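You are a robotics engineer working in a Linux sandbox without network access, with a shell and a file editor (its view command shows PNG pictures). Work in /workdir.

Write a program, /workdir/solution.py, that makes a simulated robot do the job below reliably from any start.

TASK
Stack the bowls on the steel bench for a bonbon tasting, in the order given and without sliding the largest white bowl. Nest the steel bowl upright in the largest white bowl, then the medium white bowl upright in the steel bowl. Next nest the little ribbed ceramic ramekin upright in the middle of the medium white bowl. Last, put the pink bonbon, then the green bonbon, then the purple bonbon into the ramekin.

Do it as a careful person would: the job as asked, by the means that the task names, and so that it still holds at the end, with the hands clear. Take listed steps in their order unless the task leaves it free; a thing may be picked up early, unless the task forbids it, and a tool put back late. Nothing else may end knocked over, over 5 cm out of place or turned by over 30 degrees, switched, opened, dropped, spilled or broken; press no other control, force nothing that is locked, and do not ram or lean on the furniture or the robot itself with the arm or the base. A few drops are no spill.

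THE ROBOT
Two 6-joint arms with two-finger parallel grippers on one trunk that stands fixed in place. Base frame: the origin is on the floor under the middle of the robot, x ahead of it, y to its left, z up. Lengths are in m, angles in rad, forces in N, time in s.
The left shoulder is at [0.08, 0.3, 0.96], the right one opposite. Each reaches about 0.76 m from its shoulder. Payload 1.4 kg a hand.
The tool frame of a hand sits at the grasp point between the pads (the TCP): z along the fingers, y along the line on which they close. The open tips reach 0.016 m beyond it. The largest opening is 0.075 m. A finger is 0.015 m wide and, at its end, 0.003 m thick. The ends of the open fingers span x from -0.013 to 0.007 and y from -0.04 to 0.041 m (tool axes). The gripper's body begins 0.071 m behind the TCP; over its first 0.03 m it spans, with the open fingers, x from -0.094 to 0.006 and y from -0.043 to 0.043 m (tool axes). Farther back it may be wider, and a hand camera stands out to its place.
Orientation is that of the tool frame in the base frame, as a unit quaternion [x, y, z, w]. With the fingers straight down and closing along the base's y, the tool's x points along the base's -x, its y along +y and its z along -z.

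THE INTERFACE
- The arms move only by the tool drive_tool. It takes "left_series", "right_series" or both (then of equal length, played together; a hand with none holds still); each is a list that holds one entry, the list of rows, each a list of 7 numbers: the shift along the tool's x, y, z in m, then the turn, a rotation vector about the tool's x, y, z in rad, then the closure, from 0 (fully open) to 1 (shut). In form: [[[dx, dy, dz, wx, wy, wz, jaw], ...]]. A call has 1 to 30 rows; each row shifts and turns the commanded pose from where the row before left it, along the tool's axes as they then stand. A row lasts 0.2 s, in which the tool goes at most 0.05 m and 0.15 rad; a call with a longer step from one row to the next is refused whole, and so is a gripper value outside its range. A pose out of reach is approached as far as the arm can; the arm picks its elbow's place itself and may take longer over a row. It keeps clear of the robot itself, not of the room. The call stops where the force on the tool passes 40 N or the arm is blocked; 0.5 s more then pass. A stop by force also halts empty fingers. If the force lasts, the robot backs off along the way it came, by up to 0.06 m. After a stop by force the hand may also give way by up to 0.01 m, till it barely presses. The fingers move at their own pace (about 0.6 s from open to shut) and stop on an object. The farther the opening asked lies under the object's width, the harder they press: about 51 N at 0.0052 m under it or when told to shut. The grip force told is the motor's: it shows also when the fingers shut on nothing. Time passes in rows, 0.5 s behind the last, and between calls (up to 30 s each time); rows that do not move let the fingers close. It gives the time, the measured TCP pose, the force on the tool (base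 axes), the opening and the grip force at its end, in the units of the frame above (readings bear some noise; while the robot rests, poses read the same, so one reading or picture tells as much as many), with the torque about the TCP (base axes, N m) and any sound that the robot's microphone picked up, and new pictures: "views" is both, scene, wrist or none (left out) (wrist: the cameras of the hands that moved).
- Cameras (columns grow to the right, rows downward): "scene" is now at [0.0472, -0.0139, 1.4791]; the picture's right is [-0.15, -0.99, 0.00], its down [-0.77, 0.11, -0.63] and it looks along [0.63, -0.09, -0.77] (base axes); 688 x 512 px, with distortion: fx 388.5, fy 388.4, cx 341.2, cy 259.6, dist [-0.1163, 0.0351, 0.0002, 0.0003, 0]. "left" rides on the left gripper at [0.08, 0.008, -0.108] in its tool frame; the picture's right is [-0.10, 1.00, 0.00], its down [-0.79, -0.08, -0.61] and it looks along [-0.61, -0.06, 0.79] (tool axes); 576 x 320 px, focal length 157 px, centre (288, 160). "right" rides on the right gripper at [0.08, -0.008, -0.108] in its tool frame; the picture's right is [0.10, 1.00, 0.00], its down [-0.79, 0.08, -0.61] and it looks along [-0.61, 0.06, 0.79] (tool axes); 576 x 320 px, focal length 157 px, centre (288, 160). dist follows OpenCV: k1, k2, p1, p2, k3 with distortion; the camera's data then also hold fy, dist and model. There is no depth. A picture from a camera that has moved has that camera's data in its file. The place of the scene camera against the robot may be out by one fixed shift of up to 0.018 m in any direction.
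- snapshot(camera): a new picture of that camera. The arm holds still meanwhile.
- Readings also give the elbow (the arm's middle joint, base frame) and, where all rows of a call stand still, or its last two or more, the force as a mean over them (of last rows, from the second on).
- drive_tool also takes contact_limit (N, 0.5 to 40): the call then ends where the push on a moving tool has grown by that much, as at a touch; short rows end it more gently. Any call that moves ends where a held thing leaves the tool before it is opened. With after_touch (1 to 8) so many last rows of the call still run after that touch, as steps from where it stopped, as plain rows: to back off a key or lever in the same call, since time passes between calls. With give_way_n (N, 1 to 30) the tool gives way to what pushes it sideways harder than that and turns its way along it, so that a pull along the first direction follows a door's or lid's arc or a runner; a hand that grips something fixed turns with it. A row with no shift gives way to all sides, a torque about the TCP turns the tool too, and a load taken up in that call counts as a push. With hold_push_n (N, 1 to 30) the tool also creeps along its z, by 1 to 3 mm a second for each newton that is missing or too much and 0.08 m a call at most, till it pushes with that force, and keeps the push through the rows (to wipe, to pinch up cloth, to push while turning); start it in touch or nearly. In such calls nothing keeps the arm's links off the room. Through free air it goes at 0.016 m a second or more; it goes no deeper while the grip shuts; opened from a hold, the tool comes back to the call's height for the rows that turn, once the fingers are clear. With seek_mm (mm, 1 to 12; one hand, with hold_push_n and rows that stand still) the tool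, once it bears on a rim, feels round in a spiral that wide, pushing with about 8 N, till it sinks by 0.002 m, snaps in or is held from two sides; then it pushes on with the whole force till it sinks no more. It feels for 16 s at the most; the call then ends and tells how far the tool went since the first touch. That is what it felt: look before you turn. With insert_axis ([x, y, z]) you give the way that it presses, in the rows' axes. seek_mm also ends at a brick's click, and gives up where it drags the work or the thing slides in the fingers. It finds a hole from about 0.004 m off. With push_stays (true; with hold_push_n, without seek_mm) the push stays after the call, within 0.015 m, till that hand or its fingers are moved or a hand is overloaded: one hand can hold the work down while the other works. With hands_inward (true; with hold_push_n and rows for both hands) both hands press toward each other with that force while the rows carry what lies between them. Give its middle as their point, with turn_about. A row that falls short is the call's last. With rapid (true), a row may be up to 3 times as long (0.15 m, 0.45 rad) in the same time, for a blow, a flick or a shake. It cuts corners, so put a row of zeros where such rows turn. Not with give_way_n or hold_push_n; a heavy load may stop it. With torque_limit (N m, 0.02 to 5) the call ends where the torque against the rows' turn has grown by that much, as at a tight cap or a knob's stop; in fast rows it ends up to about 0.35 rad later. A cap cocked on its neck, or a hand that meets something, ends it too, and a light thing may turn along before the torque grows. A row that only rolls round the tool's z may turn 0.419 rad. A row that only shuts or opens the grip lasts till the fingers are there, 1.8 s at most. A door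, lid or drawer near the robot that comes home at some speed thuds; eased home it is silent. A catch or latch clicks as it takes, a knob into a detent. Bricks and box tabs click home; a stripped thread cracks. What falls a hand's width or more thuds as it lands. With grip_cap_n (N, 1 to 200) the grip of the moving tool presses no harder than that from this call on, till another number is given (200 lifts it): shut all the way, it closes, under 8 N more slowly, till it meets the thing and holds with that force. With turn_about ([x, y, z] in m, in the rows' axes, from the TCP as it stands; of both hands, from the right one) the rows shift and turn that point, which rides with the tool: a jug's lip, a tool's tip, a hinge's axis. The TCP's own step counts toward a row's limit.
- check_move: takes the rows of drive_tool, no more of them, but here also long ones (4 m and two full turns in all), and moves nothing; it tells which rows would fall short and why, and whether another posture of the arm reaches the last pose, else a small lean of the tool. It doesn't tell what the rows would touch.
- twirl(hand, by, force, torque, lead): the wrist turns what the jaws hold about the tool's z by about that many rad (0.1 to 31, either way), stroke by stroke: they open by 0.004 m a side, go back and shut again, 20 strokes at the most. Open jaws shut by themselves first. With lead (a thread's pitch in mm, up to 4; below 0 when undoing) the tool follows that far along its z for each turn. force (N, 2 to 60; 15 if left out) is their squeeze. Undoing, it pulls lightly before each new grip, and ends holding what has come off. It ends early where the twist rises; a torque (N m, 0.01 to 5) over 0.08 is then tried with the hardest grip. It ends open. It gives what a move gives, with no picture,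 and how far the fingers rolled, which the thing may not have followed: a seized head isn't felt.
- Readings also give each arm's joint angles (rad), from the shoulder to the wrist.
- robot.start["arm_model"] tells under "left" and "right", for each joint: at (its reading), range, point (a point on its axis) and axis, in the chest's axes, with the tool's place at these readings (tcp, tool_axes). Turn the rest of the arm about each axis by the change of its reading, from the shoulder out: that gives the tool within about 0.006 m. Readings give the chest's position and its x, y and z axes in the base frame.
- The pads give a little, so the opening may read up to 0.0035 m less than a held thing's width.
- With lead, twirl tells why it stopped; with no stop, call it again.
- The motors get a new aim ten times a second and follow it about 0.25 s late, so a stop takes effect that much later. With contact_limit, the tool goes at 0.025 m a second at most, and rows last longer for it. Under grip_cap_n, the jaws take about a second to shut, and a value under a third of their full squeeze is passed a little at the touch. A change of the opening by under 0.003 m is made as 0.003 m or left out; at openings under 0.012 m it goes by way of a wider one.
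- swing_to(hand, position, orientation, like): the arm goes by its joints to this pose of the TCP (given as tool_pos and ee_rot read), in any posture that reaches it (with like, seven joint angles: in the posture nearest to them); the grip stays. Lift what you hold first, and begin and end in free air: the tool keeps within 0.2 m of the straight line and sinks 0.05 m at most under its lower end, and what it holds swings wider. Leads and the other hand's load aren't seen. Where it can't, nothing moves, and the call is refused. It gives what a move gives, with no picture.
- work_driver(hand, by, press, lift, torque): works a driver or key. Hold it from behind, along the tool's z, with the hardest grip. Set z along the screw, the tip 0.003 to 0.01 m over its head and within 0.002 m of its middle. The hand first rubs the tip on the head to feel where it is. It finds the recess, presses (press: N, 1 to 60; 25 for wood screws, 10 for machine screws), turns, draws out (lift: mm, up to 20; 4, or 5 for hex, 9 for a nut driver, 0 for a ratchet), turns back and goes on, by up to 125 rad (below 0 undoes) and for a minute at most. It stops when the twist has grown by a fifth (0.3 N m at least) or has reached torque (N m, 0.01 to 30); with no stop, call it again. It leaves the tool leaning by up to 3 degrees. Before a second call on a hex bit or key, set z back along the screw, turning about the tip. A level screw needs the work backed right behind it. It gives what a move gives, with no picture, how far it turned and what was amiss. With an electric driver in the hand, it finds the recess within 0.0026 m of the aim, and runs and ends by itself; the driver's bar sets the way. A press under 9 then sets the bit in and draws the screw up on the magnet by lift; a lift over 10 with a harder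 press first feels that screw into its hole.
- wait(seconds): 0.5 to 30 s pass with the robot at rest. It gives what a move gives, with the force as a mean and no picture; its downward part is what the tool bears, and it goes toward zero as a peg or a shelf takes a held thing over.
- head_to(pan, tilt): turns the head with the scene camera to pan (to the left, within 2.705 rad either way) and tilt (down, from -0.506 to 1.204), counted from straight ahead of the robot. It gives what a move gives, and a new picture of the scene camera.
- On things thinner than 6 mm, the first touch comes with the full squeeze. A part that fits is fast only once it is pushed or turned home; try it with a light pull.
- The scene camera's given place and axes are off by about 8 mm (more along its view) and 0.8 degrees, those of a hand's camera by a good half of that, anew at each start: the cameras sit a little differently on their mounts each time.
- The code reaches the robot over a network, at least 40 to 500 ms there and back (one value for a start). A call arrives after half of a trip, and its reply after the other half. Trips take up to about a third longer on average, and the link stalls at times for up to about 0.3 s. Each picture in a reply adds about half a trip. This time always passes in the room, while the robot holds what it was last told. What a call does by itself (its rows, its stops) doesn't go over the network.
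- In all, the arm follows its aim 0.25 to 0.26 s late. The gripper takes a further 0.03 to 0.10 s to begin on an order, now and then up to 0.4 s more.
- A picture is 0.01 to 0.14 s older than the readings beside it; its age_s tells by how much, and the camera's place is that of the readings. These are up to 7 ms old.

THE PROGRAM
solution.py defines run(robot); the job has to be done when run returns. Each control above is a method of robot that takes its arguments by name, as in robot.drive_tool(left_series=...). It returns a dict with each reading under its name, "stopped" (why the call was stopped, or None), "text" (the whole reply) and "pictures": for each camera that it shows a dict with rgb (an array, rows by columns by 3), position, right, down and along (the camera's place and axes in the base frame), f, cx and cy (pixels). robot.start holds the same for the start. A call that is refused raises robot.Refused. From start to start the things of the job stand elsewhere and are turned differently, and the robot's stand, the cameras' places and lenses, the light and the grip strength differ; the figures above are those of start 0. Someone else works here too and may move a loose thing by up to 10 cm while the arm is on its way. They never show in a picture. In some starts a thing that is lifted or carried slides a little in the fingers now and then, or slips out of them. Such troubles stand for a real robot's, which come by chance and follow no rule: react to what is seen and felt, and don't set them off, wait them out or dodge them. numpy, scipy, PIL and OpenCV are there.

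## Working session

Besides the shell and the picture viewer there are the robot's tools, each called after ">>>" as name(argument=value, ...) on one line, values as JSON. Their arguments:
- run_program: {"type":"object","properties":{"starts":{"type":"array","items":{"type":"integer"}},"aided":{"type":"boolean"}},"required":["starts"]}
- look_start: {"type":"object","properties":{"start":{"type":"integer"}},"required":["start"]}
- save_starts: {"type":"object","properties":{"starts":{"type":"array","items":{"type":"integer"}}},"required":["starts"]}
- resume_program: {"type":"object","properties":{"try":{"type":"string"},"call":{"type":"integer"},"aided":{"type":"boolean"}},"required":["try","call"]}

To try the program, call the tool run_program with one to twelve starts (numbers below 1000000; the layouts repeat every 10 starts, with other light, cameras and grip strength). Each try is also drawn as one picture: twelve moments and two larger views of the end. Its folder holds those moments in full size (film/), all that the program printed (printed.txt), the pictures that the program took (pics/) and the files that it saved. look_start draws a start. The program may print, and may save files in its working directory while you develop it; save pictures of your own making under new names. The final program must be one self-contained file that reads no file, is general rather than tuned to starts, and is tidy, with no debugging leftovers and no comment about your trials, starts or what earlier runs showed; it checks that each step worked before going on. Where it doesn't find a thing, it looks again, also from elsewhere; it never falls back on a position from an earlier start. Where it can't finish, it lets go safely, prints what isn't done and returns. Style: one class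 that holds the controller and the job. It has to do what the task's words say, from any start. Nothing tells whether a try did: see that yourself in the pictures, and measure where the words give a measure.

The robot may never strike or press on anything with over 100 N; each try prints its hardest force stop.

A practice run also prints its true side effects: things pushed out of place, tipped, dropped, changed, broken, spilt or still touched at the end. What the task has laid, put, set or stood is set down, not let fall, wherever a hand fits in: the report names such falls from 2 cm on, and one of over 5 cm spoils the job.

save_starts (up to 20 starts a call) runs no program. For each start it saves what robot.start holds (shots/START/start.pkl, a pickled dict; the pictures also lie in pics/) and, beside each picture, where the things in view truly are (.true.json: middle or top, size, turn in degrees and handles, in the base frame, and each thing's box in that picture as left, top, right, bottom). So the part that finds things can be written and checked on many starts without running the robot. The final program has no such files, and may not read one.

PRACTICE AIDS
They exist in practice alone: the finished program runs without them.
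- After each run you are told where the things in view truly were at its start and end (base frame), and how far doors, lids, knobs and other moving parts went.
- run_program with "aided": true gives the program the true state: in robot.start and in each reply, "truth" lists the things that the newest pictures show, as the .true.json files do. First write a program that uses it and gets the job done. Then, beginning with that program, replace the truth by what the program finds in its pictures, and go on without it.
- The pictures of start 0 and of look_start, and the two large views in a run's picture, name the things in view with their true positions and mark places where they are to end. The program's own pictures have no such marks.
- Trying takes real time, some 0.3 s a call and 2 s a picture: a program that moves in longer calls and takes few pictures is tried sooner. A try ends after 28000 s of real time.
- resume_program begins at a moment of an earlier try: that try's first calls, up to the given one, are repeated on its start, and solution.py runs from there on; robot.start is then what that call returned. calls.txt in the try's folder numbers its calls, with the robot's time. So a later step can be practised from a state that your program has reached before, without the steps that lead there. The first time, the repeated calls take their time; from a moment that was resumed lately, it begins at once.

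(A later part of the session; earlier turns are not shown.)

```bash
cd /workdir/dev; ls; cat build.sh; wc -l src/*; cat src/a_head.py
```

```text
an1.py
an2.py
build.sh
chk.py
col.py
crop.py
crop2.py
crop3.py
fing.py
fric.py
held.py
kin.py
lib.py
prof.py
prof2.py
prof3.py
prof4.py
res4.pkl
rim.py
show.py
slog.py
src
src_v1
study.py
t_plan.py
t_survey.py
vis.py
#!/bin/bash
cd /workdir/dev
if [ "$1" = clean ]; then cat src/a_head.py src/b_see.py src/c_act.py > ../solution.py; else cat src/a_head.py src/b_see.py src/c_act.py src/d_dev.py > ../solution.py; fi
python -m py_compile ../solution.py && wc -l ../solution.py; rm -rf ../__pycache__
  419 src/a_head.py
  398 src/b_see.py
  444 src/c_act.py
   73 src/d_dev.py
   53 src/x_exp.py
 1387 total
"""Nests a steel bowl, a white bowl and a ramekin in a large bowl, then lays three bonbons in the ramekin.

One Kalman filter holds the places of the things together with the errors of the arms and cameras; each look fits the
things' outlines to the pictures. Grips are planned on a height map of the bench, and the soft joints are servoed to
their aims with their friction and load allowed for.
"""
from collections import Counter
from functools import partial
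from types import SimpleNamespace

import cv2
import numpy as np
from scipy.ndimage import maximum_filter, maximum_filter1d
from scipy.spatial.transform import Rotation

X, Y, Z = np.eye(3)
ZERO = np.zeros(3)
MM = 0.001
BENCH = 0.9
MAP_SIZE = np.array([1200, 2200])
SIDE = {'left': 1, 'right': -1}
OTHER = {'left': 'right', 'right': 'left'}
TRIES = 8
MARGINS = 0.003, 0.007  # the least and the wished gap between the hand and the things

# The arm: link lengths, the TCP in the last joint's axes, and for each joint the range used, its dead band and how far
# it gives per N m. Near full stretch, STRETCH is a change of the joints that hardly moves the hand.
UPPER_ARM, FOREARM, WRIST, ELBOW_OFFSET = 0.264, 0.2523, 0.074, 0.24
TCP = np.array([0.044, 0, 0.1663])
LIMITS = np.array([[-2.4, 2.4], [-1.45, 1.98], [0.61, 2.95], [-1.46, 1.46], [0.12, 3.02], [-1.98, 1.98]])
DEAD_BAND = np.array([3, 12, 5, 4, 3.5, 2]) * 0.001
SOFTNESS = np.array([0.0125, 0.0125, 0.0125, 0.067, 0.067, 0.067])
STRETCH = np.array([0, 1, -2, 1, 0, 0])

# The hand, in tool axes: the lowest corner of a slanted finger and the edges that the hand's camera sees of one finger.
WIDEST, RELEASE = 0.075, 0.005
CORNER = np.array([0.005, 0, 0.0135])
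FINGER_EDGES = (
    np.array([(6, 1.4, 10.3), (6.3, 6.1, -15.2), (5.8, 15.5, -36.1), (6.6, 21.2, -52.2)]) * MM,
    np.array([(-10.6, 0, 12.3), (-27.8, 0, -12.3), (-46.7, 0, -41.5)]) * MM,
)


def shape(profile, wall=0, floor=0, pinch=29, bite=8, play=0, hue=None):
    """A round thing, given in mm: its outer (radius, height) from the top down, the thickness of a bowl's wall and
    floor, the width and the depth at which the fingers take it, how far off the middle a bowl may be nested, and a
    bonbon's range of hues in degrees. Its weight is in N."""
    profile = np.array(profile) * MM
    return SimpleNamespace(profile=profile, radius=profile[:, 0].max(), height=profile[0, 1], foot=profile[-1, 0],
                           wall=wall * MM, floor=floor * MM, pinch=pinch * MM, bite=bite * MM, play=play * MM, hue=hue,
                           gape=0.05 if hue else 0.032, weight=0.1 if hue else 2.0)


LARGE, STEEL, MEDIUM, RAMEKIN = BOWLS = 'large white bowl', 'steel bowl', 'medium white bowl', 'ramekin'
PINK, GREEN, PURPLE = BONBONS = 'pink bonbon', 'green bonbon', 'purple bonbon'
SHAPES = {
    LARGE: shape([(99.6, 86), (95.3, 64.5), (89.5, 43), (84.6, 30.1), (73.5, 17.2), (60.7, 6.9), (52, 0)],
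                 wall=3, floor=7),
    STEEL: shape([(85, 75), (80.4, 57), (75.8, 38), (71.6, 26.6), (62.2, 15.2), (46.2, 6.1), (42, 0)],
                 wall=2, floor=6.5, pinch=4.5, bite=14, play=4.5),
    MEDIUM: shape([(74.8, 71.5), (71.9, 53.2), (67.5, 35.5), (63.6, 24.8), (54.6, 14.2), (40, 5.7), (37, 0)],
                  wall=3, floor=7.5, pinch=5, bite=13, play=3.5),
    RAMEKIN: shape([(45, 46), (44, 20), (43, 0)], wall=4, floor=8, pinch=8, bite=13, play=2.5),
    PINK: shape([(14, 15), (14.5, 14), (14.5, 0)], hue=(327, 371)),
    GREEN: shape([(0.5, 24), (15.2, 6), (15.2, 0)], hue=(68, 132)),
    PURPLE: shape([(0.1, 19), (4.7, 18), (8.4, 15.6), (12.4, 10), (14.1, 5), (14.6, 0)], hue=(260, 314)),
}
STRAY_HUE = 24, 56
STEPS = {STEEL: LARGE, MEDIUM: STEEL, RAMEKIN: MEDIUM, PINK: RAMEKIN, GREEN: RAMEKIN, PURPLE: RAMEKIN}


# Geometry. Poses are 4 x 4 matrices; these functions also take stacks of them.

def unit(v):
    return v / np.maximum(np.linalg.norm(v, axis=-1, keepdims=True), 1e-12)


def rigid(turn=ZERO, shift=ZERO):
    """The pose with this rotation vector and this origin."""
    turn, shift = np.broadcast_arrays(np.asarray(turn, float), np.asarray(shift, float))
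    pose = np.zeros(turn.shape[:-1] + (4, 4))
    pose[..., :3, :3] = Rotation.from_rotvec(turn.reshape(-1, 3).copy()).as_matrix().reshape(turn.shape + (3,))
    pose[..., :3, 3] = shift
    pose[..., 3, 3] = 1
    return pose


def along(axis, amount):
    return np.multiply.outer(amount, axis)


def from_axes(x, y, z, origin):
    pose = np.eye(4)
    pose[:3] = np.array([x, y, z, origin], float).T
    pose[:3, :3] = Rotation.from_matrix(pose[:3, :3]).as_matrix()
    return pose


def inverse(pose):
    result = np.swapaxes(pose, -1, -2).copy()
    result[..., :3, 3] = -(result[..., :3, :3] @ pose[..., :3, 3:])[..., 0]
    result[..., 3, :3] = 0
    return result


def apply(pose, points):
    return points @ np.swapaxes(pose[..., :3, :3], -1, -2) + pose[..., None, :3, 3]


def turned(pose, turn, pivot):
    """The pose after a turn about a point, both in base axes."""
    return rigid(turn, pivot) @ rigid(shift=-pivot) @ pose


def raised(pose, height):
    return rigid(shift=along(Z, height)) @ pose


def backed_off(pose, distance):
    """A hand's pose after drawing up and back within the plane between its fingers."""
    return pose @ rigid(shift=distance * unit(unit(pose[2, :3] * [1, 0, 1]) - 0.4 * Z))


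def difference(a, b):
    """The turn and the shift that lead from pose a to pose b, in a's axes."""
    step = inverse(a) @ b
    return Rotation.from_matrix(step[:3, :3]).as_rotvec(), step[:3, 3]


def between(a, b, step=0.025):
    """Poses along the straight way from a to b, without a."""
    turn, shift = difference(a, b)
    count = int(max(np.linalg.norm(shift) / step, np.linalg.norm(turn) / 0.14)) + 1
    part = np.arange(1, count + 1) / count
    return a @ rigid(along(turn, part), along(shift, part))


def ring(radius, height, angles):
    radius, height, angles = np.broadcast_arrays(radius, height, angles)
    return np.stack([radius * np.cos(angles), radius * np.sin(angles), height], -1)


def circle(count):
    return np.arange(count) * 2 * np.pi / count


def derivative(function, point):
    """A function's value and its slope along each of the point's entries."""
    values = function(point + np.vstack([np.zeros(len(point)), 1e-5 * np.eye(len(point))]))
    return values[0], np.moveaxis(values[1:] - values[0], 0, -1) / 1e-5


def cell(points):
    """The row and the column of the height map over these points."""
    index = np.clip(np.rint(points[..., :2] / MM).astype(int) + [0, MAP_SIZE[1] // 2], 0, MAP_SIZE - 1)
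    return index[..., 0], index[..., 1]


def clearing_rise(poses, points, relief):
    """How far each pose has to be raised for these points to clear the height map."""
    parts = (apply(part, points) for part in np.array_split(poses, len(poses) // 1000 + 1))
    return np.concatenate([(relief[cell(part)] - part[..., 2]).max(-1) for part in parts])


# The arm and the hand.

def arm_base(hand):
    return np.array([0.06, 0.3 * SIDE[hand], 0.96])


def span(hand, points):
    return np.linalg.norm(points[..., :2] - arm_base(hand)[:2], axis=-1)


def within_reach(points):
    return (np.minimum(span('left', points), span('right', points)) < 0.77) & (points[..., 0] > 0.4)


def outward(hand, point):
    """The level direction from an arm's base to a point."""
    return unit((point - arm_base(hand)) * [1, 1, 0])


def arm_frames(hand, q):
    """The frames of shoulder, elbow, wrist, last joint and TCP at these joint angles."""
    side = SIDE[hand]
    yaw, lift, bend, pitch, swivel, roll = np.moveaxis(q, -1, 0)
    shoulder = rigid(along(Z, -side * yaw), arm_base(hand)) @ rigid(along(Y, lift), 0.02 * X)
    elbow = shoulder @ rigid(along(Y, bend - ELBOW_OFFSET), UPPER_ARM * Z)
    wrist = elbow @ rigid(along(Y, pitch + ELBOW_OFFSET), FOREARM * Z)
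    last = wrist @ rigid(along(X, side * (np.pi / 2 - swivel)), WRIST * Z) @ rigid(along(Z, -side * roll))
    return shoulder, elbow, wrist, last, last @ rigid(shift=TCP)


def arm_joints(hand, pose):
    """The joint angles for a TCP pose; out of reach, the elbow's angle comes out below its range."""
    side, axes = SIDE[hand], pose[..., :3, :3]
    last = pose[..., :3, 3] - axes @ TCP - arm_base(hand)
    yaw = np.arctan2(last[..., 1], last[..., 0])
    cos, sin = np.cos(yaw)[..., None], np.sin(yaw)[..., None]
    ahead = cos * axes[..., 0, :] + sin * axes[..., 1, :]
    across = cos * axes[..., 1, :] - sin * axes[..., 0, :]
    lean = (np.arctan2(ahead[..., 2], axes[..., 2, 2]) + 1) % (2 * np.pi) - 1
    out = np.hypot(last[..., 0], last[..., 1]) - WRIST * np.sin(lean) - 0.02
    up = last[..., 2] - WRIST * np.cos(lean)
    stretch = (out ** 2 + up ** 2 - UPPER_ARM ** 2 - FOREARM ** 2) / (2 * UPPER_ARM * FOREARM)
    bend = np.where(stretch > 1, 1 - stretch, np.arccos(np.clip(stretch, -1, 1)))
    lift = np.arctan2(out, up) - np.arctan2(FOREARM * np.sin(bend), UPPER_ARM + FOREARM * np.cos(bend))
    swivel = np.pi / 2 + side * np.arcsin(np.clip(across[..., 2], -1, 1))
    roll = -side * np.arctan2(across[..., 0], across[..., 1])
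    return np.stack([-side * yaw, lift, bend + ELBOW_OFFSET, lean - lift - bend - ELBOW_OFFSET, swivel, roll], -1)


def pointing(position, heading, pitch):
    """A TCP pose whose fingers lean out from straight down by pitch, toward this heading, and close level."""
    return rigid(heading * Z, position) @ rigid((np.pi - pitch) * Y)


def parking_pose(hand):
    return pointing([0.25, 0.55 * SIDE[hand], 1.1], SIDE[hand] * np.pi / 4, np.pi / 6)


def finger_points(opening):
    """Points on the faces of both fingers, closest together near the tips."""
    z = np.array([16, 12, 8, 4, 0, -4, -8, -12, -16, -21, -26, -31, -36, -42, -48, -55, -62, -71]) * MM
    thickness = np.interp(-z, np.array([-16, 15, 36, 52]) * MM, np.array([2.5, 6, 15.5, 21]) * MM)
    under, upper = np.minimum(0.007, CORNER.sum() - z), 0.68 * z - 0.019
    faces = (0, 0), (0, 0.5), (0, 1), (0.2, 1), (0.5, 0), (0.5, 1), (1, 0), (1, 0.5)
    one = np.vstack([np.c_[under + a * (upper - under), opening / 2 + b * thickness, z] for a, b in faces])
    return np.vstack([one, one * [1, -1, 1]])


def camera_stalk(hand):
    """Points along the stalk of a hand's camera; the last is the middle of the camera's body."""
    return np.linspace([-0.015, 0, -0.125], [0.087, 0.009 * SIDE[hand], -0.117], 11)


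def hand_points(hand, opening):
    """Points on the fingers, around the underside of the gripper's body and around its camera."""
    body = [(x, y, z) for x in (0.01, -0.04) for y in np.linspace(-0.05, 0.05, 7) for z in (-0.07, -0.087, -0.104)]
    stalk = camera_stalk(hand)[:, None] + ring(0.01, [0.008, -0.008] * 2, circle(4))
    ball = np.vstack([ring(np.cos(a), np.sin(a), circle(8)) for a in np.linspace(-1.2, 1.2, 5)])
    return np.vstack([finger_points(opening), body, camera_stalk(hand)[-1] + 0.023 * ball, stalk.reshape(-1, 3)])


# The things.

def skin(thing):
    """Points on a thing's outside."""
    radii, heights = thing.profile[::-1].T
    return np.vstack([ring(np.interp(height, heights, radii), height, circle(16 if thing.hue else 36))
                      for height in np.linspace(0, thing.height, 7)])


def grips_on(thing):
    """The hand's poses, in the thing's axes, for taking a bowl by the side of its rim or a bonbon by its flanks."""
    bite = thing.bite
    if thing.hue:
        down, corner, senses = -Z, MM * Z, (1,)
    else:
        (radius, height), (lower_radius, lower_height) = thing.profile[:2]
        down, senses = unit(np.array([lower_radius - radius, 0, lower_height - height])), (1, -1)
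        corner = np.array([radius - thing.wall / 2, 0, height]) + bite * down
    poses = []
    for pitch in np.radians(np.arange(28, 65, 4)):
        cos, sin = np.cos(pitch), np.sin(pitch)
        overhang = bite * sin / cos - min(bite * cos / sin, 0.015 * cos)
        for sense in senses:
            x, z = sin * down - cos * sense * Y, cos * down + sin * sense * Y
            poses.append(from_axes(x, np.cross(z, x), z, corner + 0.4 * overhang * sense * Y) @ rigid(shift=-CORNER))
    return np.array(poses)


def outline(thing, eye, step):
    """Points and tangents of a thing's silhouette and a bowl's rim as seen from the eye, all in the thing's axes."""
    profile, facing = thing.profile, np.arctan2(eye[1], eye[0])
    slope = np.diff(profile[:, 0]) / np.diff(profile[:, 1])
    grazing = np.arccos(np.clip((profile[:-1, 0] + slope * (eye[2] - profile[:-1, 1])) / np.hypot(*eye[:2]), -1, 1))
    curves = []
    if thing.wall:
        from_above = eye[2] > thing.height + 0.004
        angles = np.linspace(-1, 1, 61) * (np.pi if from_above else grazing[0])
        inner_edge = np.clip(2 * np.cos(angles) + 0.5, 0, 1) * from_above
        curves.append(ring(thing.radius - thing.wall * inner_edge, thing.height, facing + angles))
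    corners = np.array([(angle, *profile[i + end]) for i, angle in enumerate(grazing) for end in (0, 1)])
    grazed = np.flatnonzero(np.sin(corners[:, 0]) > 1e-6)
    if len(grazed):
        corners = corners[max(grazed[0] - 1, 0):grazed[-1] + 2]
        place = np.linspace(0, len(corners) - 1, 8 * len(corners))
        angle, radius, height = (np.interp(place, np.arange(len(corners)), column) for column in corners.T)
        curves += [ring(radius, height, facing + sense * angle) for sense in (1, -1)]
    points, tangents = sample(curves, step)
    clear_of_shadow = points[:, 2] > 0.11 * thing.height
    return points[clear_of_shadow], tangents[clear_of_shadow]


def sample(curves, step):
    """Evenly spaced points on some polylines, and the tangents there."""
    points, tangents = [np.zeros((0, 3))], [np.zeros((0, 3))]
    for curve in curves:
        length = np.r_[0, np.cumsum(np.linalg.norm(np.diff(curve, axis=0), axis=1))]
        place = np.arange(step / 2, length[-1], step)
        behind, here, ahead = (np.stack([np.interp(place + shift, length, column) for column in curve.T], -1)
                               for shift in (-MM, 0, MM))
        points.append(here)
        tangents.append(unit(ahead - behind))
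    return np.vstack(points), np.vstack(tangents)


def behind_wall(thing, points, eye):
    """Which points a bowl hides from the eye, all in the bowl's axes."""
    sight = unit(eye - points)
    nearest = -((points - Z * thing.height / 2) * sight).sum(1)
    reach = np.maximum(nearest[:, None] + np.linspace(-1.15, 1.15, 40) * thing.radius, 0)
    ray = points[:, None] + np.minimum(reach, np.linalg.norm(eye - points, axis=1)[:, None])[..., None] * sight[:, None]
    wall = np.interp(ray[..., 2], thing.profile[::-1, 1], thing.profile[::-1, 0], left=0)
    inside = np.hypot(ray[..., 0], ray[..., 1]) < wall
    below_rim = ray[:, 1:, 2] + ray[:, :-1, 2] < 2 * thing.height + 0.002
    return ((inside[:, 1:] != inside[:, :-1]) & below_rim).any(1)


def top_heights(thing, margin):
    """The height of a thing's upper surface at each mm from its axis, widened by the margin."""
    radius, (outer, height) = np.arange(0, thing.radius + margin + 2 * MM, MM), thing.profile.T
    if thing.hue:
        top = np.interp(radius, outer[:-1], height[:-1])
    else:
        top = np.maximum(np.interp(radius, outer[::-1] - thing.wall, height[::-1]), thing.floor)
    top[radius > thing.radius] = -1
    return maximum_filter1d(top, 2 * round(margin / MM) + 1)


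# The pictures.

def make_view(camera, picture):
    """A picture with its lens, its gradients, its hues and the distance to the nearest edge of each direction."""
    rgb = picture['rgb'].astype(np.float32)
    soft = cv2.GaussianBlur(16 * np.sqrt(rgb + 8), (0, 0), 0.8)
    dx, dy = cv2.Sobel(soft, -1, 1, 0) / 8, cv2.Sobel(soft, -1, 0, 1) / 8
    xx, yy, xy = (dx * dx).mean(-1), (dy * dy).mean(-1), (dx * dy).mean(-1)
    strength, normal = np.sqrt(xx + yy), np.arctan2(2 * xy, xx - yy) / 2
    grain = max(np.percentile(strength, 30), 0.25)
    edges = cv2.Canny(*((40 * strength * part(normal)).astype(np.int16) for part in (np.cos, np.sin)),
                      80 * grain, 160 * grain, L2gradient=True) > 0
    distance = [cv2.distanceTransform((~edges | (np.abs(np.sin(normal - angle)) > 0.34)).astype(np.uint8),
                                      cv2.DIST_L2, 3) for angle in circle(12) / 2]
    grey = rgb.mean(-1)
    light = (grey >= np.percentile(grey, 50)) & (rgb.max(-1) < 250)
    white = np.median(rgb[light] / grey[light][:, None], axis=0) if light.any() else np.ones(3, np.float32)
    hsv = cv2.cvtColor(cv2.GaussianBlur(rgb, (0, 0), 0.7) / white / 255, cv2.COLOR_RGB2HSV)
    patches = {name: blobs(hsv, *SHAPES[name].hue) for name in BONBONS}
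    patches[PINK] = [blob for blob in patches[PINK] if blob.saturation < 0.5]
    return SimpleNamespace(
        camera=camera, size=np.array(rgb.shape[1::-1]), dx=dx, dy=dy, grain=grain, distance=np.array(distance),
        hsv=hsv, blobs=patches,
        focal=np.array([picture['f'], picture.get('fy', picture['f'])]),
        centre=np.array([picture['cx'], picture['cy']]), dist=np.array(picture.get('dist', np.zeros(5)), float))


def camera_pose(picture):
    return from_axes(picture['right'], picture['down'], picture['along'], picture['position'])


def to_pixels(view, points):
    flat = points[..., :2] / np.maximum(points[..., 2:], MM)
    square = np.minimum(flat[..., :1] ** 2 + flat[..., 1:] ** 2, 3)
    return flat * (1 + view.dist[0] * square + view.dist[1] * square ** 2) * view.focal + view.centre


def to_ray(view, pixel):
    flat = cv2.undistortPoints(((pixel - view.centre) / view.focal).reshape(1, 1, 2), np.eye(3), view.dist)
    return np.r_[flat.ravel(), 1]


def edge_distance(view, pixels, normals):
    """How far each pixel lies from an edge with about this normal."""
    direction = np.rint(np.arctan2(normals[..., 1], normals[..., 0]) * 12 / np.pi).astype(int) % 12
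    index = np.clip(np.rint(pixels).astype(int), 0, view.size - 1)
    return view.distance[direction, index[..., 1], index[..., 0]]


def nearest_edges(view, pixels, normals, reach):
    """For each pixel the offset along its normal to the best edge within reach, and that edge's clarity (0 to 1)."""
    offsets = np.arange(-reach, reach + 0.1, 0.5)
    line = (pixels[:, None] + offsets[:, None] * normals[:, None]).astype(np.float32)
    dx, dy = (cv2.remap(image, line[..., 0], line[..., 1], cv2.INTER_CUBIC) for image in (view.dx, view.dy))
    nx, ny = normals.T[:, :, None, None]
    across, lengthwise = (np.sqrt((part ** 2).mean(-1)) for part in (dx * nx + dy * ny, dx * ny - dy * nx))
    before, here, after = across[:, :-2], across[:, 1:-1], across[:, 2:]
    clarity = np.maximum(across - 1.5 * lengthwise - view.grain, 0)[:, 1:-1] * (here >= np.maximum(before, after))
    best = np.arange(len(pixels)), np.argmax(np.sqrt(clarity) * np.exp(-(offsets[1:-1] / reach) ** 2 * 2), axis=1)
    fine = 0.25 * (before - after)[best] / np.minimum((before + after - 2 * here)[best], -1e-6)
    return offsets[1:-1][best[1]] + np.clip(fine, -0.5, 0.5), clarity[best] / (clarity[best] + 3 * view.grain)


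def patch(pixels):
    """The middle and the area of the hull of some pixels."""
    moments = cv2.moments(cv2.convexHull(pixels.astype(np.float32)))
    if moments['m00'] < 1:
        return pixels.mean(0), 1.0
    return np.array([moments['m10'], moments['m01']]) / moments['m00'], moments['m00']


def blobs(hsv, low, high):
    """The patches with hues in this range, less their pale reflections, each with its middle, area and saturation."""
    hues, saturation, value = np.moveaxis(hsv, -1, 0)
    mask = ((hues - low) % 360 < high - low) & (saturation > 0.19) & (saturation * value > 0.018)
    mask = cv2.morphologyEx(mask.astype(np.uint8), cv2.MORPH_OPEN, np.ones((3, 3), np.uint8))
    count, labels, boxes, _ = cv2.connectedComponentsWithStats(mask)
    found = []
    for label in range(1, count):
        left, top, width, height, size = boxes[label]
        if size >= 12:
            box = np.s_[top:top + height, left:left + width]
            own = labels[box] == label
            typical = np.median(saturation[box][own])
            middle, area = patch(np.argwhere(own & (saturation[box] > 0.78 * typical))[:, ::-1] + [left, top])
            found.append(SimpleNamespace(middle=middle, area=area + 2 * area ** 0.5, saturation=typical))
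    return found
```

```bash
cd /workdir/dev; cat src/b_see.py
```

```text
class BowlStacker:
    """Holds what is known of the robot and the bench, drives the arms and does the job.

    A step that does not go as planned raises RuntimeError; the job then looks anew and goes on from what it finds.
    """

    def __init__(self, robot):
        self.robot = robot
        names = ['scene', *SHAPES] + [hand + part for hand in SIDE for part in ('', ' joints', ' camera')]
        self.slot = {name: slice(6 * i, 6 * i + 6) for i, name in enumerate(names)}
        self.state = np.zeros(6 * len(names))
        self.covariance = np.zeros((len(self.state),) * 2)
        self.frames, self.strays, self.footprints = {}, [], []
        self.handled, self.passed_on, self.laid = set(), set(), set()
        self.head, self.tries, self.checked = None, Counter(), False
        self.arms = {hand: SimpleNamespace(q=None, command=None, bias=np.zeros(6), closure=0.0, opening=WIDEST,
                                           parked=False, calibrated=False) for hand in SIDE}
        self.read(robot.start)
        self.attach('scene', None, camera_pose(robot.start['pictures']['scene']))
        self.doubt('scene', 0.009, 0.009)
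        for hand in SIDE:
            tool = arm_frames(hand, self.arms[hand].q)[-1]
            self.attach(hand + ' camera', hand, inverse(tool) @ camera_pose(robot.start['pictures'][hand]))
            self.doubt(hand + ' camera', 0.005, 0.003)
            self.doubt_arm(hand)

    # What is known: each frame hangs on a parent, with a small correction that is part of the filter's state.

    def attach(self, name, parent, before, after=rigid()):
        self.frames[name] = SimpleNamespace(parent=parent, before=before, after=after)
        slot = self.slot[name]
        self.state[slot] = self.covariance[slot] = self.covariance[:, slot] = 0

    def doubt(self, name, turn, shift):
        """Adds this much uncertainty to a frame."""
        slot = self.slot[name]
        self.covariance[slot, slot] += np.diag(np.r_[turn * np.ones(3), shift * np.ones(3)] ** 2)

    def doubt_arm(self, hand):
        """The joints may be off by some degrees, but so that the TCP is off by millimetres only."""
        self.doubt(hand + ' joints', 0.04, 0.04)
        self.doubt(hand, 0.015, 0.01)
        q = arm_joints(hand, pointing([0.55, 0.2 * SIDE[hand], 1.0], 0, 0.8))
        slope = derivative(lambda state: self.hand_pose(hand, q, state)[..., :3, 3], self.state)[1]
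        self.covariance = self.solve(slope / 0.01, np.zeros(3))[1]

    def hand_pose(self, hand, q, state):
        error = state[..., self.slot[hand]]
        return arm_frames(hand, q + state[..., self.slot[hand + ' joints']])[-1] @ rigid(error[..., :3], error[..., 3:])

    def pose(self, name, state=None):
        """The true pose of a hand, a camera or a thing (at the middle of its foot)."""
        state = self.state if state is None else state
        if name is None:
            return np.eye(4)
        if name in SIDE:
            return self.hand_pose(name, self.arms[name].q, state)
        frame, error = self.frames[name], state[..., self.slot[name]]
        return self.pose(frame.parent, state) @ frame.before @ rigid(error[..., :3], error[..., 3:]) @ frame.after

    def place_of(self, name):
        return self.pose(name)[:3, 3]

    def known(self, names=SHAPES):
        return [name for name in names if name in self.frames]

    def missing(self, names=SHAPES):
        return [name for name in names if name not in self.frames]

    def contents(self, parent):
        """The things in a bowl or a hand, or with None those on the bench."""
        return [name for name in self.known() if self.frames[name].parent == parent]

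    def held(self, hand):
        return next(iter(self.contents(hand)), None)

    def carried(self, name):
        return name in SIDE or name is not None and self.carried(self.frames[name].parent)

    def forget(self, name):
        for other in self.contents(name):
            self.forget(other)
        self.frames.pop(name, None)

    def stand(self, name, place, spread=0.01):
        """Notes that a thing stands on the bench."""
        self.attach(name, None, rigid(shift=[*place[:2], BENCH]))
        self.doubt(name, 0.002, np.array([spread, spread, 0.0003]))

    def nest(self, name, bowl, offset, spread):
        """Notes that a thing lies in a bowl, about this far from its middle."""
        level = rigid(shift=self.seat(bowl) + offset * [1, 1, 0])
        self.attach(name, bowl, inverse(self.pose(bowl)) @ level)
        self.doubt(name, 8 * spread * (name in BOWLS), np.array([spread, spread, 0.25 * spread]))

    def seat(self, target):
        """Where a thing's foot comes to rest: the target is a bowl or a spot on the bench."""
        return self.place_of(target) + SHAPES[target].floor * Z if isinstance(target, str) else target

    def root(self):
        values, vectors = np.linalg.eigh(self.covariance)
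        return vectors * np.sqrt(np.maximum(values, 0))

    def solve(self, slope, misfit):
        """The state and its covariance after measurements of unit variance."""
        root = self.root()
        scaled = slope @ root
        gain = root @ np.linalg.inv(np.eye(len(root)) + scaled.T @ scaled)
        return self.state + gain @ (scaled.T @ misfit), gain @ root.T

    def read(self, reply):
        """Takes in the readings; the arms' errors drift as they move."""
        for hand, arm in self.arms.items():
            tool = rigid(Rotation.from_quat(reply[hand + '_ee_rot']).as_rotvec(), reply[hand + '_tool_pos'])
            q = arm_joints(hand, tool)
            if arm.q is not None:
                drift = np.minimum(0.3 * np.abs(q - arm.q), 0.002) + 0.012 * np.abs(q - arm.q)
                self.doubt(hand + ' joints', drift[:3], drift[3:])
                self.doubt(hand, 0.3 * drift.max(), 0.1 * drift.max())
            arm.q, arm.opening = q, reply[hand + '_opening']

    # Fitting what is known to the pictures.

    def project(self, view, name, points, state):
        return to_pixels(view, apply(inverse(self.pose(view.camera, state)) @ self.pose(name, state), points))

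    def point_at(self, view, pixel, height):
        """Where the ray through a pixel comes down to this height."""
        camera = self.pose(view.camera)
        ray = camera[:3, :3] @ to_ray(view, pixel)
        return camera[:3, 3] + ray * (height - camera[2, 3]) / min(ray[2], -1e-6)

    def robot_balls(self, state):
        """Centres and radii of balls that cover the arms."""
        balls = []
        for hand, arm in self.arms.items():
            shoulder, elbow, wrist, _, _ = arm_frames(hand, arm.q + state[self.slot[hand + ' joints']])
            tool, fingers = self.pose(hand, state), finger_points(arm.opening)
            plate = [(x, y, z) for x in np.linspace(-0.085, -0.01, 5) for y in (-0.04, 0, 0.04) for z in (-0.07, -0.09)]
            parts = ((shoulder, np.linspace(ZERO, UPPER_ARM * Z, 8), 0.055),
                     (elbow, np.linspace(ZERO, [-0.058, 0, 0.014], 3), 0.055),
                     (elbow, np.linspace([-0.058, 0, 0.014], FOREARM * Z, 10), 0.052),
                     (wrist, np.linspace([0, 0, WRIST], [-0.075, 0, WRIST], 4), 0.045),
                     (tool, np.linspace([-0.044, 0, -0.11], -TCP, 4), 0.036),
                     (tool, np.array(plate), 0.02),
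                     (tool, fingers, 0.003 - 0.08 * fingers[:, 2]),
                     (tool, camera_stalk(hand), np.r_[[0.009] * 10, 0.022]))
            balls += [np.c_[apply(frame, centres), radius * np.ones(len(centres))] for frame, centres, radius in parts]
        return np.vstack(balls)

    def in_sight(self, view, name, points, state, balls):
        """Which of a frame's points lie within the picture, with no bowl and no part of the robot in front."""
        camera, points = self.pose(view.camera, state), apply(self.pose(name, state), points)
        eye, local = camera[:3, 3], apply(inverse(camera), points)
        pixels = to_pixels(view, local)
        seen = (local[:, 2] > 0.02) & (pixels > 4).all(1) & (pixels < view.size - 5).all(1)
        for bowl in self.known(BOWLS):
            if bowl != name:
                into_bowl = inverse(self.pose(bowl, state))
                seen &= ~behind_wall(SHAPES[bowl], apply(into_bowl, points), apply(into_bowl, eye[None])[0])
        if name not in SIDE:
            balls = balls[np.linalg.norm(balls[:, :3] - eye, axis=1) > 0.04]
            centres = balls[:, :3] - eye
            depth = unit(points - eye) @ centres.T
            covered = ((centres ** 2).sum(1) - depth ** 2 < balls[:, 3] ** 2) & (depth > 0)
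            seen &= ~(covered & (depth < np.linalg.norm(points - eye, axis=1)[:, None] + 0.004)).any(1)
        return seen

    def contours(self, pairs, state):
        """The stretches of outline that should show in each view: of bowls, of the two round bonbons while they are
        out in the light, and of a hand's own fingers."""
        found, balls = [], self.robot_balls(state)
        for view, name in pairs:
            if name in BOWLS or name in (GREEN, PURPLE) and self.frames[name].parent not in BOWLS:
                eye = (inverse(self.pose(name, state)) @ self.pose(view.camera, state))[:3, 3]
                points, tangents = outline(SHAPES[name], eye, max(4 * np.linalg.norm(eye) / view.focal[0], 0.003))
            elif view.camera == name + ' camera':
                edges = [edge + Y * self.arms[name].opening / 2 for edge in FINGER_EDGES]
                points, tangents = sample(edges + [edge * [1, -1, 1] for edge in edges], 0.003)
            else:
                continue
            seen = self.in_sight(view, name, points, state, balls)
            if seen.sum() >= 11:
                points, tangents = points[seen], tangents[seen]
                pixels, ahead = (self.project(view, name, at, state) for at in (points, points + tangents * MM))
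                found.append(SimpleNamespace(view=view, name=name, share=seen.mean(), points=points, pixels=pixels,
                                             normals=unit(ahead - pixels)[:, ::-1] * [1, -1]))
        return found

    def normal_slope(self, contour, state):
        """How a contour's pixels move along their normals as the state changes."""
        slope = derivative(partial(self.project, contour.view, contour.name, contour.points), state)[1]
        return np.einsum('nc,nck->nk', contour.normals, slope)

    def patches_in(self, bowl, view, name):
        """The patches of a bonbon's colour that show within a bowl's rim."""
        foot, thing = self.place_of(bowl), SHAPES[bowl]
        return [blob for blob in view.blobs[name] if blob.area > 20 and thing.radius - thing.wall
                > np.linalg.norm((self.point_at(view, blob.middle, foot[2] + thing.height) - foot)[:2])]

    def sightings(self, pairs, state):
        """For each bonbon that should show, how far off the patch of its colour lies, if there is one nearby."""
        found, balls = [], self.robot_balls(state)
        for view, name in pairs:
            if name not in BONBONS:
                continue
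            points = skin(SHAPES[name])
            seen = self.in_sight(view, name, points, state, balls)
            if seen.mean() < 0.25:
                continue
            pixels, slope = derivative(partial(self.project, view, name, points), state)
            (middle, area), whole = patch(pixels[seen]), patch(pixels)[1]
            if area < max(0.35 * whole, 25):
                continue
            sighting = SimpleNamespace(view=view, name=name, share=seen.mean() ** 2, slope=slope[seen].mean(0),
                                       misfit=None)
            for blob in sorted(view.blobs[name], key=lambda blob: blob.area):
                if 0.45 * area < blob.area < 1.7 * whole and np.linalg.norm(blob.middle - middle) < 2 + whole ** 0.5:
                    sighting.misfit = blob.middle - middle
                    sighting.noise = 0.4 + whole ** 0.5 * (0.03 + 0.25 * (1 - min(area, blob.area) / whole))
            found.append(sighting)
        return found

    def search(self, pairs):
        """The likely state whose outlines lie best on the pictures' edges, found by annealed sampling."""
        contours, root = self.contours([pair for pair in pairs if pair[1] not in BONBONS], self.state), self.root()
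        if not contours:
            return self.state
        slope = np.vstack([self.normal_slope(contour, self.state) for contour in contours]) @ root
        _, pixels, directions = np.linalg.svd(slope / 10, full_matrices=False)
        directions, pixels = directions[pixels > 0.7], pixels[pixels > 0.7]
        if not len(pixels):
            return self.state
        random = np.random.default_rng(0)
        draws = random.normal(size=(3000 if pixels[0] > 6 else 600, len(pixels))) * 1.2
        draws[0] = 0
        for blur in np.geomspace(np.clip(pixels[0] / 3, 2, 6), 1.2, 12 if pixels[0] > 6 else 6):
            states = self.state + draws @ directions @ root.T
            score = -0.5 * (draws ** 2).sum(1)
            for contour in contours:
                at = self.project(contour.view, contour.name, contour.points[::2], states)
                gap = edge_distance(contour.view, at, contour.normals[::2])
                score += (1 / (1 + (gap / blur) ** 2)).sum(1)
            best = draws[np.argsort(-score)[:40]]
            jitter = np.minimum(blur / pixels, 0.6) * random.uniform(0.2, 1.5, (800, 1))
            draws = np.vstack([best, np.repeat(best, 20, axis=0) + random.normal(size=jitter.shape) * jitter])
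        return self.state + best[0] @ directions @ root.T

    def refine(self, pairs, state):
        """Pulls the outlines onto the nearest edges and the bonbons onto their patches: the state and its covariance.
        A bonbon's outline counts only once its patch has brought it near."""
        placed = [pair for pair in pairs if pair[1] not in BONBONS]
        for reach in 4, 3, 2.5, 2.5:
            slopes, misfits = [np.zeros((1, len(state)))], [np.zeros(1)]
            for contour in self.contours(placed, state):
                offset, clarity = nearest_edges(contour.view, contour.pixels, contour.normals, reach)
                weight = np.sqrt(clarity / (1 + (3 * offset / reach) ** 2) / (1 + len(offset) / 25)) / 0.5
                slopes.append(self.normal_slope(contour, state) * weight[:, None])
                misfits.append(offset * weight)
            sightings = [sighting for sighting in self.sightings(pairs, state) if sighting.misfit is not None]
            slopes += [sighting.slope / sighting.noise for sighting in sightings]
            misfits += [sighting.misfit / sighting.noise for sighting in sightings]
            placed = [pair for pair in pairs if pair[1] not in BONBONS] + [(one.view, one.name) for one in sightings]
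            slope = np.vstack(slopes)
            state, covariance = self.solve(slope, np.concatenate(misfits) + slope @ (state - self.state))
        return state, covariance

    def marks(self, pairs, state):
        """For each thing in each view: the share of it that is in sight, the part of that which the picture bears
        out, and how far that is beyond chance."""
        contours = self.contours([pair for pair in pairs if pair[1] not in BONBONS], state)
        for mark in contours:
            mark.support = (edge_distance(mark.view, mark.pixels, mark.normals) < 1.2).mean()
            mark.weight = (mark.support - 0.3) * len(mark.pixels) ** 0.5
        sightings = self.sightings(pairs, state)
        for mark in sightings:
            mark.support = float(mark.misfit is not None and np.linalg.norm(mark.misfit) < 3 * mark.noise)
            mark.weight = 3 * mark.support
        return contours + sightings

    def fit(self, views, names):
        """Updates the state from the things that are about where they were expected. Gives for each thing the
        cameras that saw it, how well it fits, and whether it is clearly not there."""
        pairs, absent = [(view, name) for view in views for name in names], set()
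        while True:
            state, covariance = self.refine(pairs, self.search(pairs))
            marks = self.marks(pairs, state)
            worst = min(marks, key=lambda mark: mark.support, default=None)
            if worst is None or worst.support >= 0.45:
                break
            pairs = [(view, name) for view, name in pairs if view is not worst.view or name != worst.name]
            if worst.support < 0.35 and worst.share > 0.5:
                absent.add(worst.name)
        self.state, self.covariance = state, covariance
        verdicts = {}
        for name in self.known(names):
            own, parent = [mark for mark in marks if mark.name == name and mark.weight > 1.4], self.frames[name].parent
            cameras = {mark.view.camera for mark in own}
            if name in BONBONS and parent in BOWLS:
                cameras |= {view.camera for view in views if self.patches_in(parent, view, name)}
            verdicts[name] = SimpleNamespace(cameras=cameras, gone=name in absent and not cameras,
                                             support=max([mark.support for mark in own], default=0),
                                             weight=sum(mark.weight for mark in own))
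        return verdicts

    def update(self, views, hands=()):
        """Fits all that is known to the views. A bowl in a bowl or a hand may have shifted there and gets a wider
        search if it fits badly; what is gone from its place, and is in no hand, is forgotten."""
        for name in self.known():
            held = self.frames[name].parent in SIDE
            self.doubt(name, 0.015 * (held and name in BOWLS), 0.0015 if held else np.array([0.0005, 0.0005, 0]))
        verdicts = self.fit(views, self.known() + list(hands))
        for name in self.known(BOWLS):
            parent = self.frames[name].parent
            if parent in BOWLS and verdicts[name].gone or parent in SIDE and verdicts[name].support < 0.7:
                before = self.state.copy(), self.covariance.copy()
                self.doubt(name, 0.15, 0.008)
                wider = self.fit(views, self.known())
                if wider[name].weight > verdicts[name].weight + 0.8:
                    verdicts = wider
                else:
                    self.state, self.covariance = before
        for name, verdict in verdicts.items():
            if verdict.gone and name in self.frames and not self.carried(name):
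                self.forget(name)
        return verdicts

    # Finding things.

    def gap_around(self, points, name):
        """How far a thing that stood at these points would be from the other things on the bench."""
        gaps = [np.linalg.norm(points[..., :2] - self.place_of(other)[:2], axis=-1) - SHAPES[other].radius
                for other in self.contents(None) if other != name]
        return np.min(gaps + [np.ones(points.shape[:-1])], axis=0) - SHAPES[name].radius

    def find_bowl(self, view, name):
        """Searches the bench for a bowl's rim, then tries its whole outline at the best places and in its nest."""
        thing, pairs = SHAPES[name], [(view, name)]
        grid = np.stack(np.meshgrid(np.arange(0.4, 0.85, 0.004), np.arange(-0.8, 0.8, 0.004), [BENCH]), -1)[:, :, 0]
        free = within_reach(grid) & (self.gap_around(grid, name) > -0.035)
        rims = grid[free][:, None] + ring(thing.radius - thing.wall / 2, thing.height, circle(40))
        pixels = to_pixels(view, apply(inverse(self.pose(view.camera)), rims))
        normals = (np.roll(pixels, 1, axis=1) - np.roll(pixels, -1, axis=1))[..., ::-1] * [1, -1]
        score = np.zeros(free.shape)
        score[free] = (1 / (1 + (edge_distance(view, pixels, normals) / 1.5) ** 2)).mean(1)
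        peaks = (score == maximum_filter(score, 7)) & free
        guesses = [partial(self.stand, name, place) for place in grid[peaks][np.argsort(-score[peaks])[:4]]]
        if name in self.handled:
            guesses += [partial(self.nest, name, bowl, ZERO, 0.01) for bowl in self.known(BOWLS[:BOWLS.index(name)])]
        results = []
        for guess in guesses:
            guess()
            state, covariance = self.refine(pairs, self.search(pairs))
            weight = sum(mark.weight for mark in self.marks(pairs, state) if mark.support > 0.55)
            results.append((weight, self.frames.pop(name), state, covariance))
        best = max(results, key=lambda result: result[0])
        if best[0] > 2.3:
            _, self.frames[name], self.state, self.covariance = best

    def small_on_bench(self, view, patches):
        """The places of those patches that have a bonbon's size if they lie on the bench."""
        for blob in patches:
            place = self.point_at(view, blob.middle, BENCH + 0.008)
            depth = apply(inverse(self.pose(view.camera)), place[None])[0, 2]
            if within_reach(place) and 0.018 < np.sqrt(4 * blob.area / np.pi) * depth / view.focal[0] < 0.042:
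                yield place

    def find_bonbon(self, view, name):
        """Searches for a bonbon's colour: in the bowls, if it has been handled, and on the bench."""
        for bowl in self.known(BOWLS)[::-1] if name in self.handled else ():
            patches, seat, around = self.patches_in(bowl, view, name), self.seat(bowl), SHAPES[bowl]
            if patches:
                offset = self.point_at(view, max(patches, key=lambda blob: blob.area).middle, seat[2] + 0.012) - seat
                room = around.radius - around.wall - SHAPES[name].radius
                self.nest(name, bowl, offset * min(1, room / max(np.linalg.norm(offset[:2]), MM)), 0.005)
                return
        places = list(self.small_on_bench(view, view.blobs[name]))
        if places:
            self.stand(name, min(places, key=lambda place: place[0]))

    def find_missing(self, views):
        """Searches the last of these views for all that is not known, and for other sweets that are in the way."""
        view = views[-1]
        self.update(views)
        sought = self.missing()
        for name in sought:
            (self.find_bowl if name in BOWLS else self.find_bonbon)(view, name)
        if self.known(sought):
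            self.update(views)
        for name in set(sought) & set(self.contents(None)):
            self.footprints += list(self.place_of(name) + ring(SHAPES[name].foot, 0, circle(12)))
        if view.camera == 'scene':
            for place in self.small_on_bench(view, blobs(view.hsv, *STRAY_HUE)):
                if self.gap_around(place, PURPLE) > -0.01:
                    self.strays = [other for other in self.strays if np.linalg.norm(other - place) > 0.02] + [place]
```

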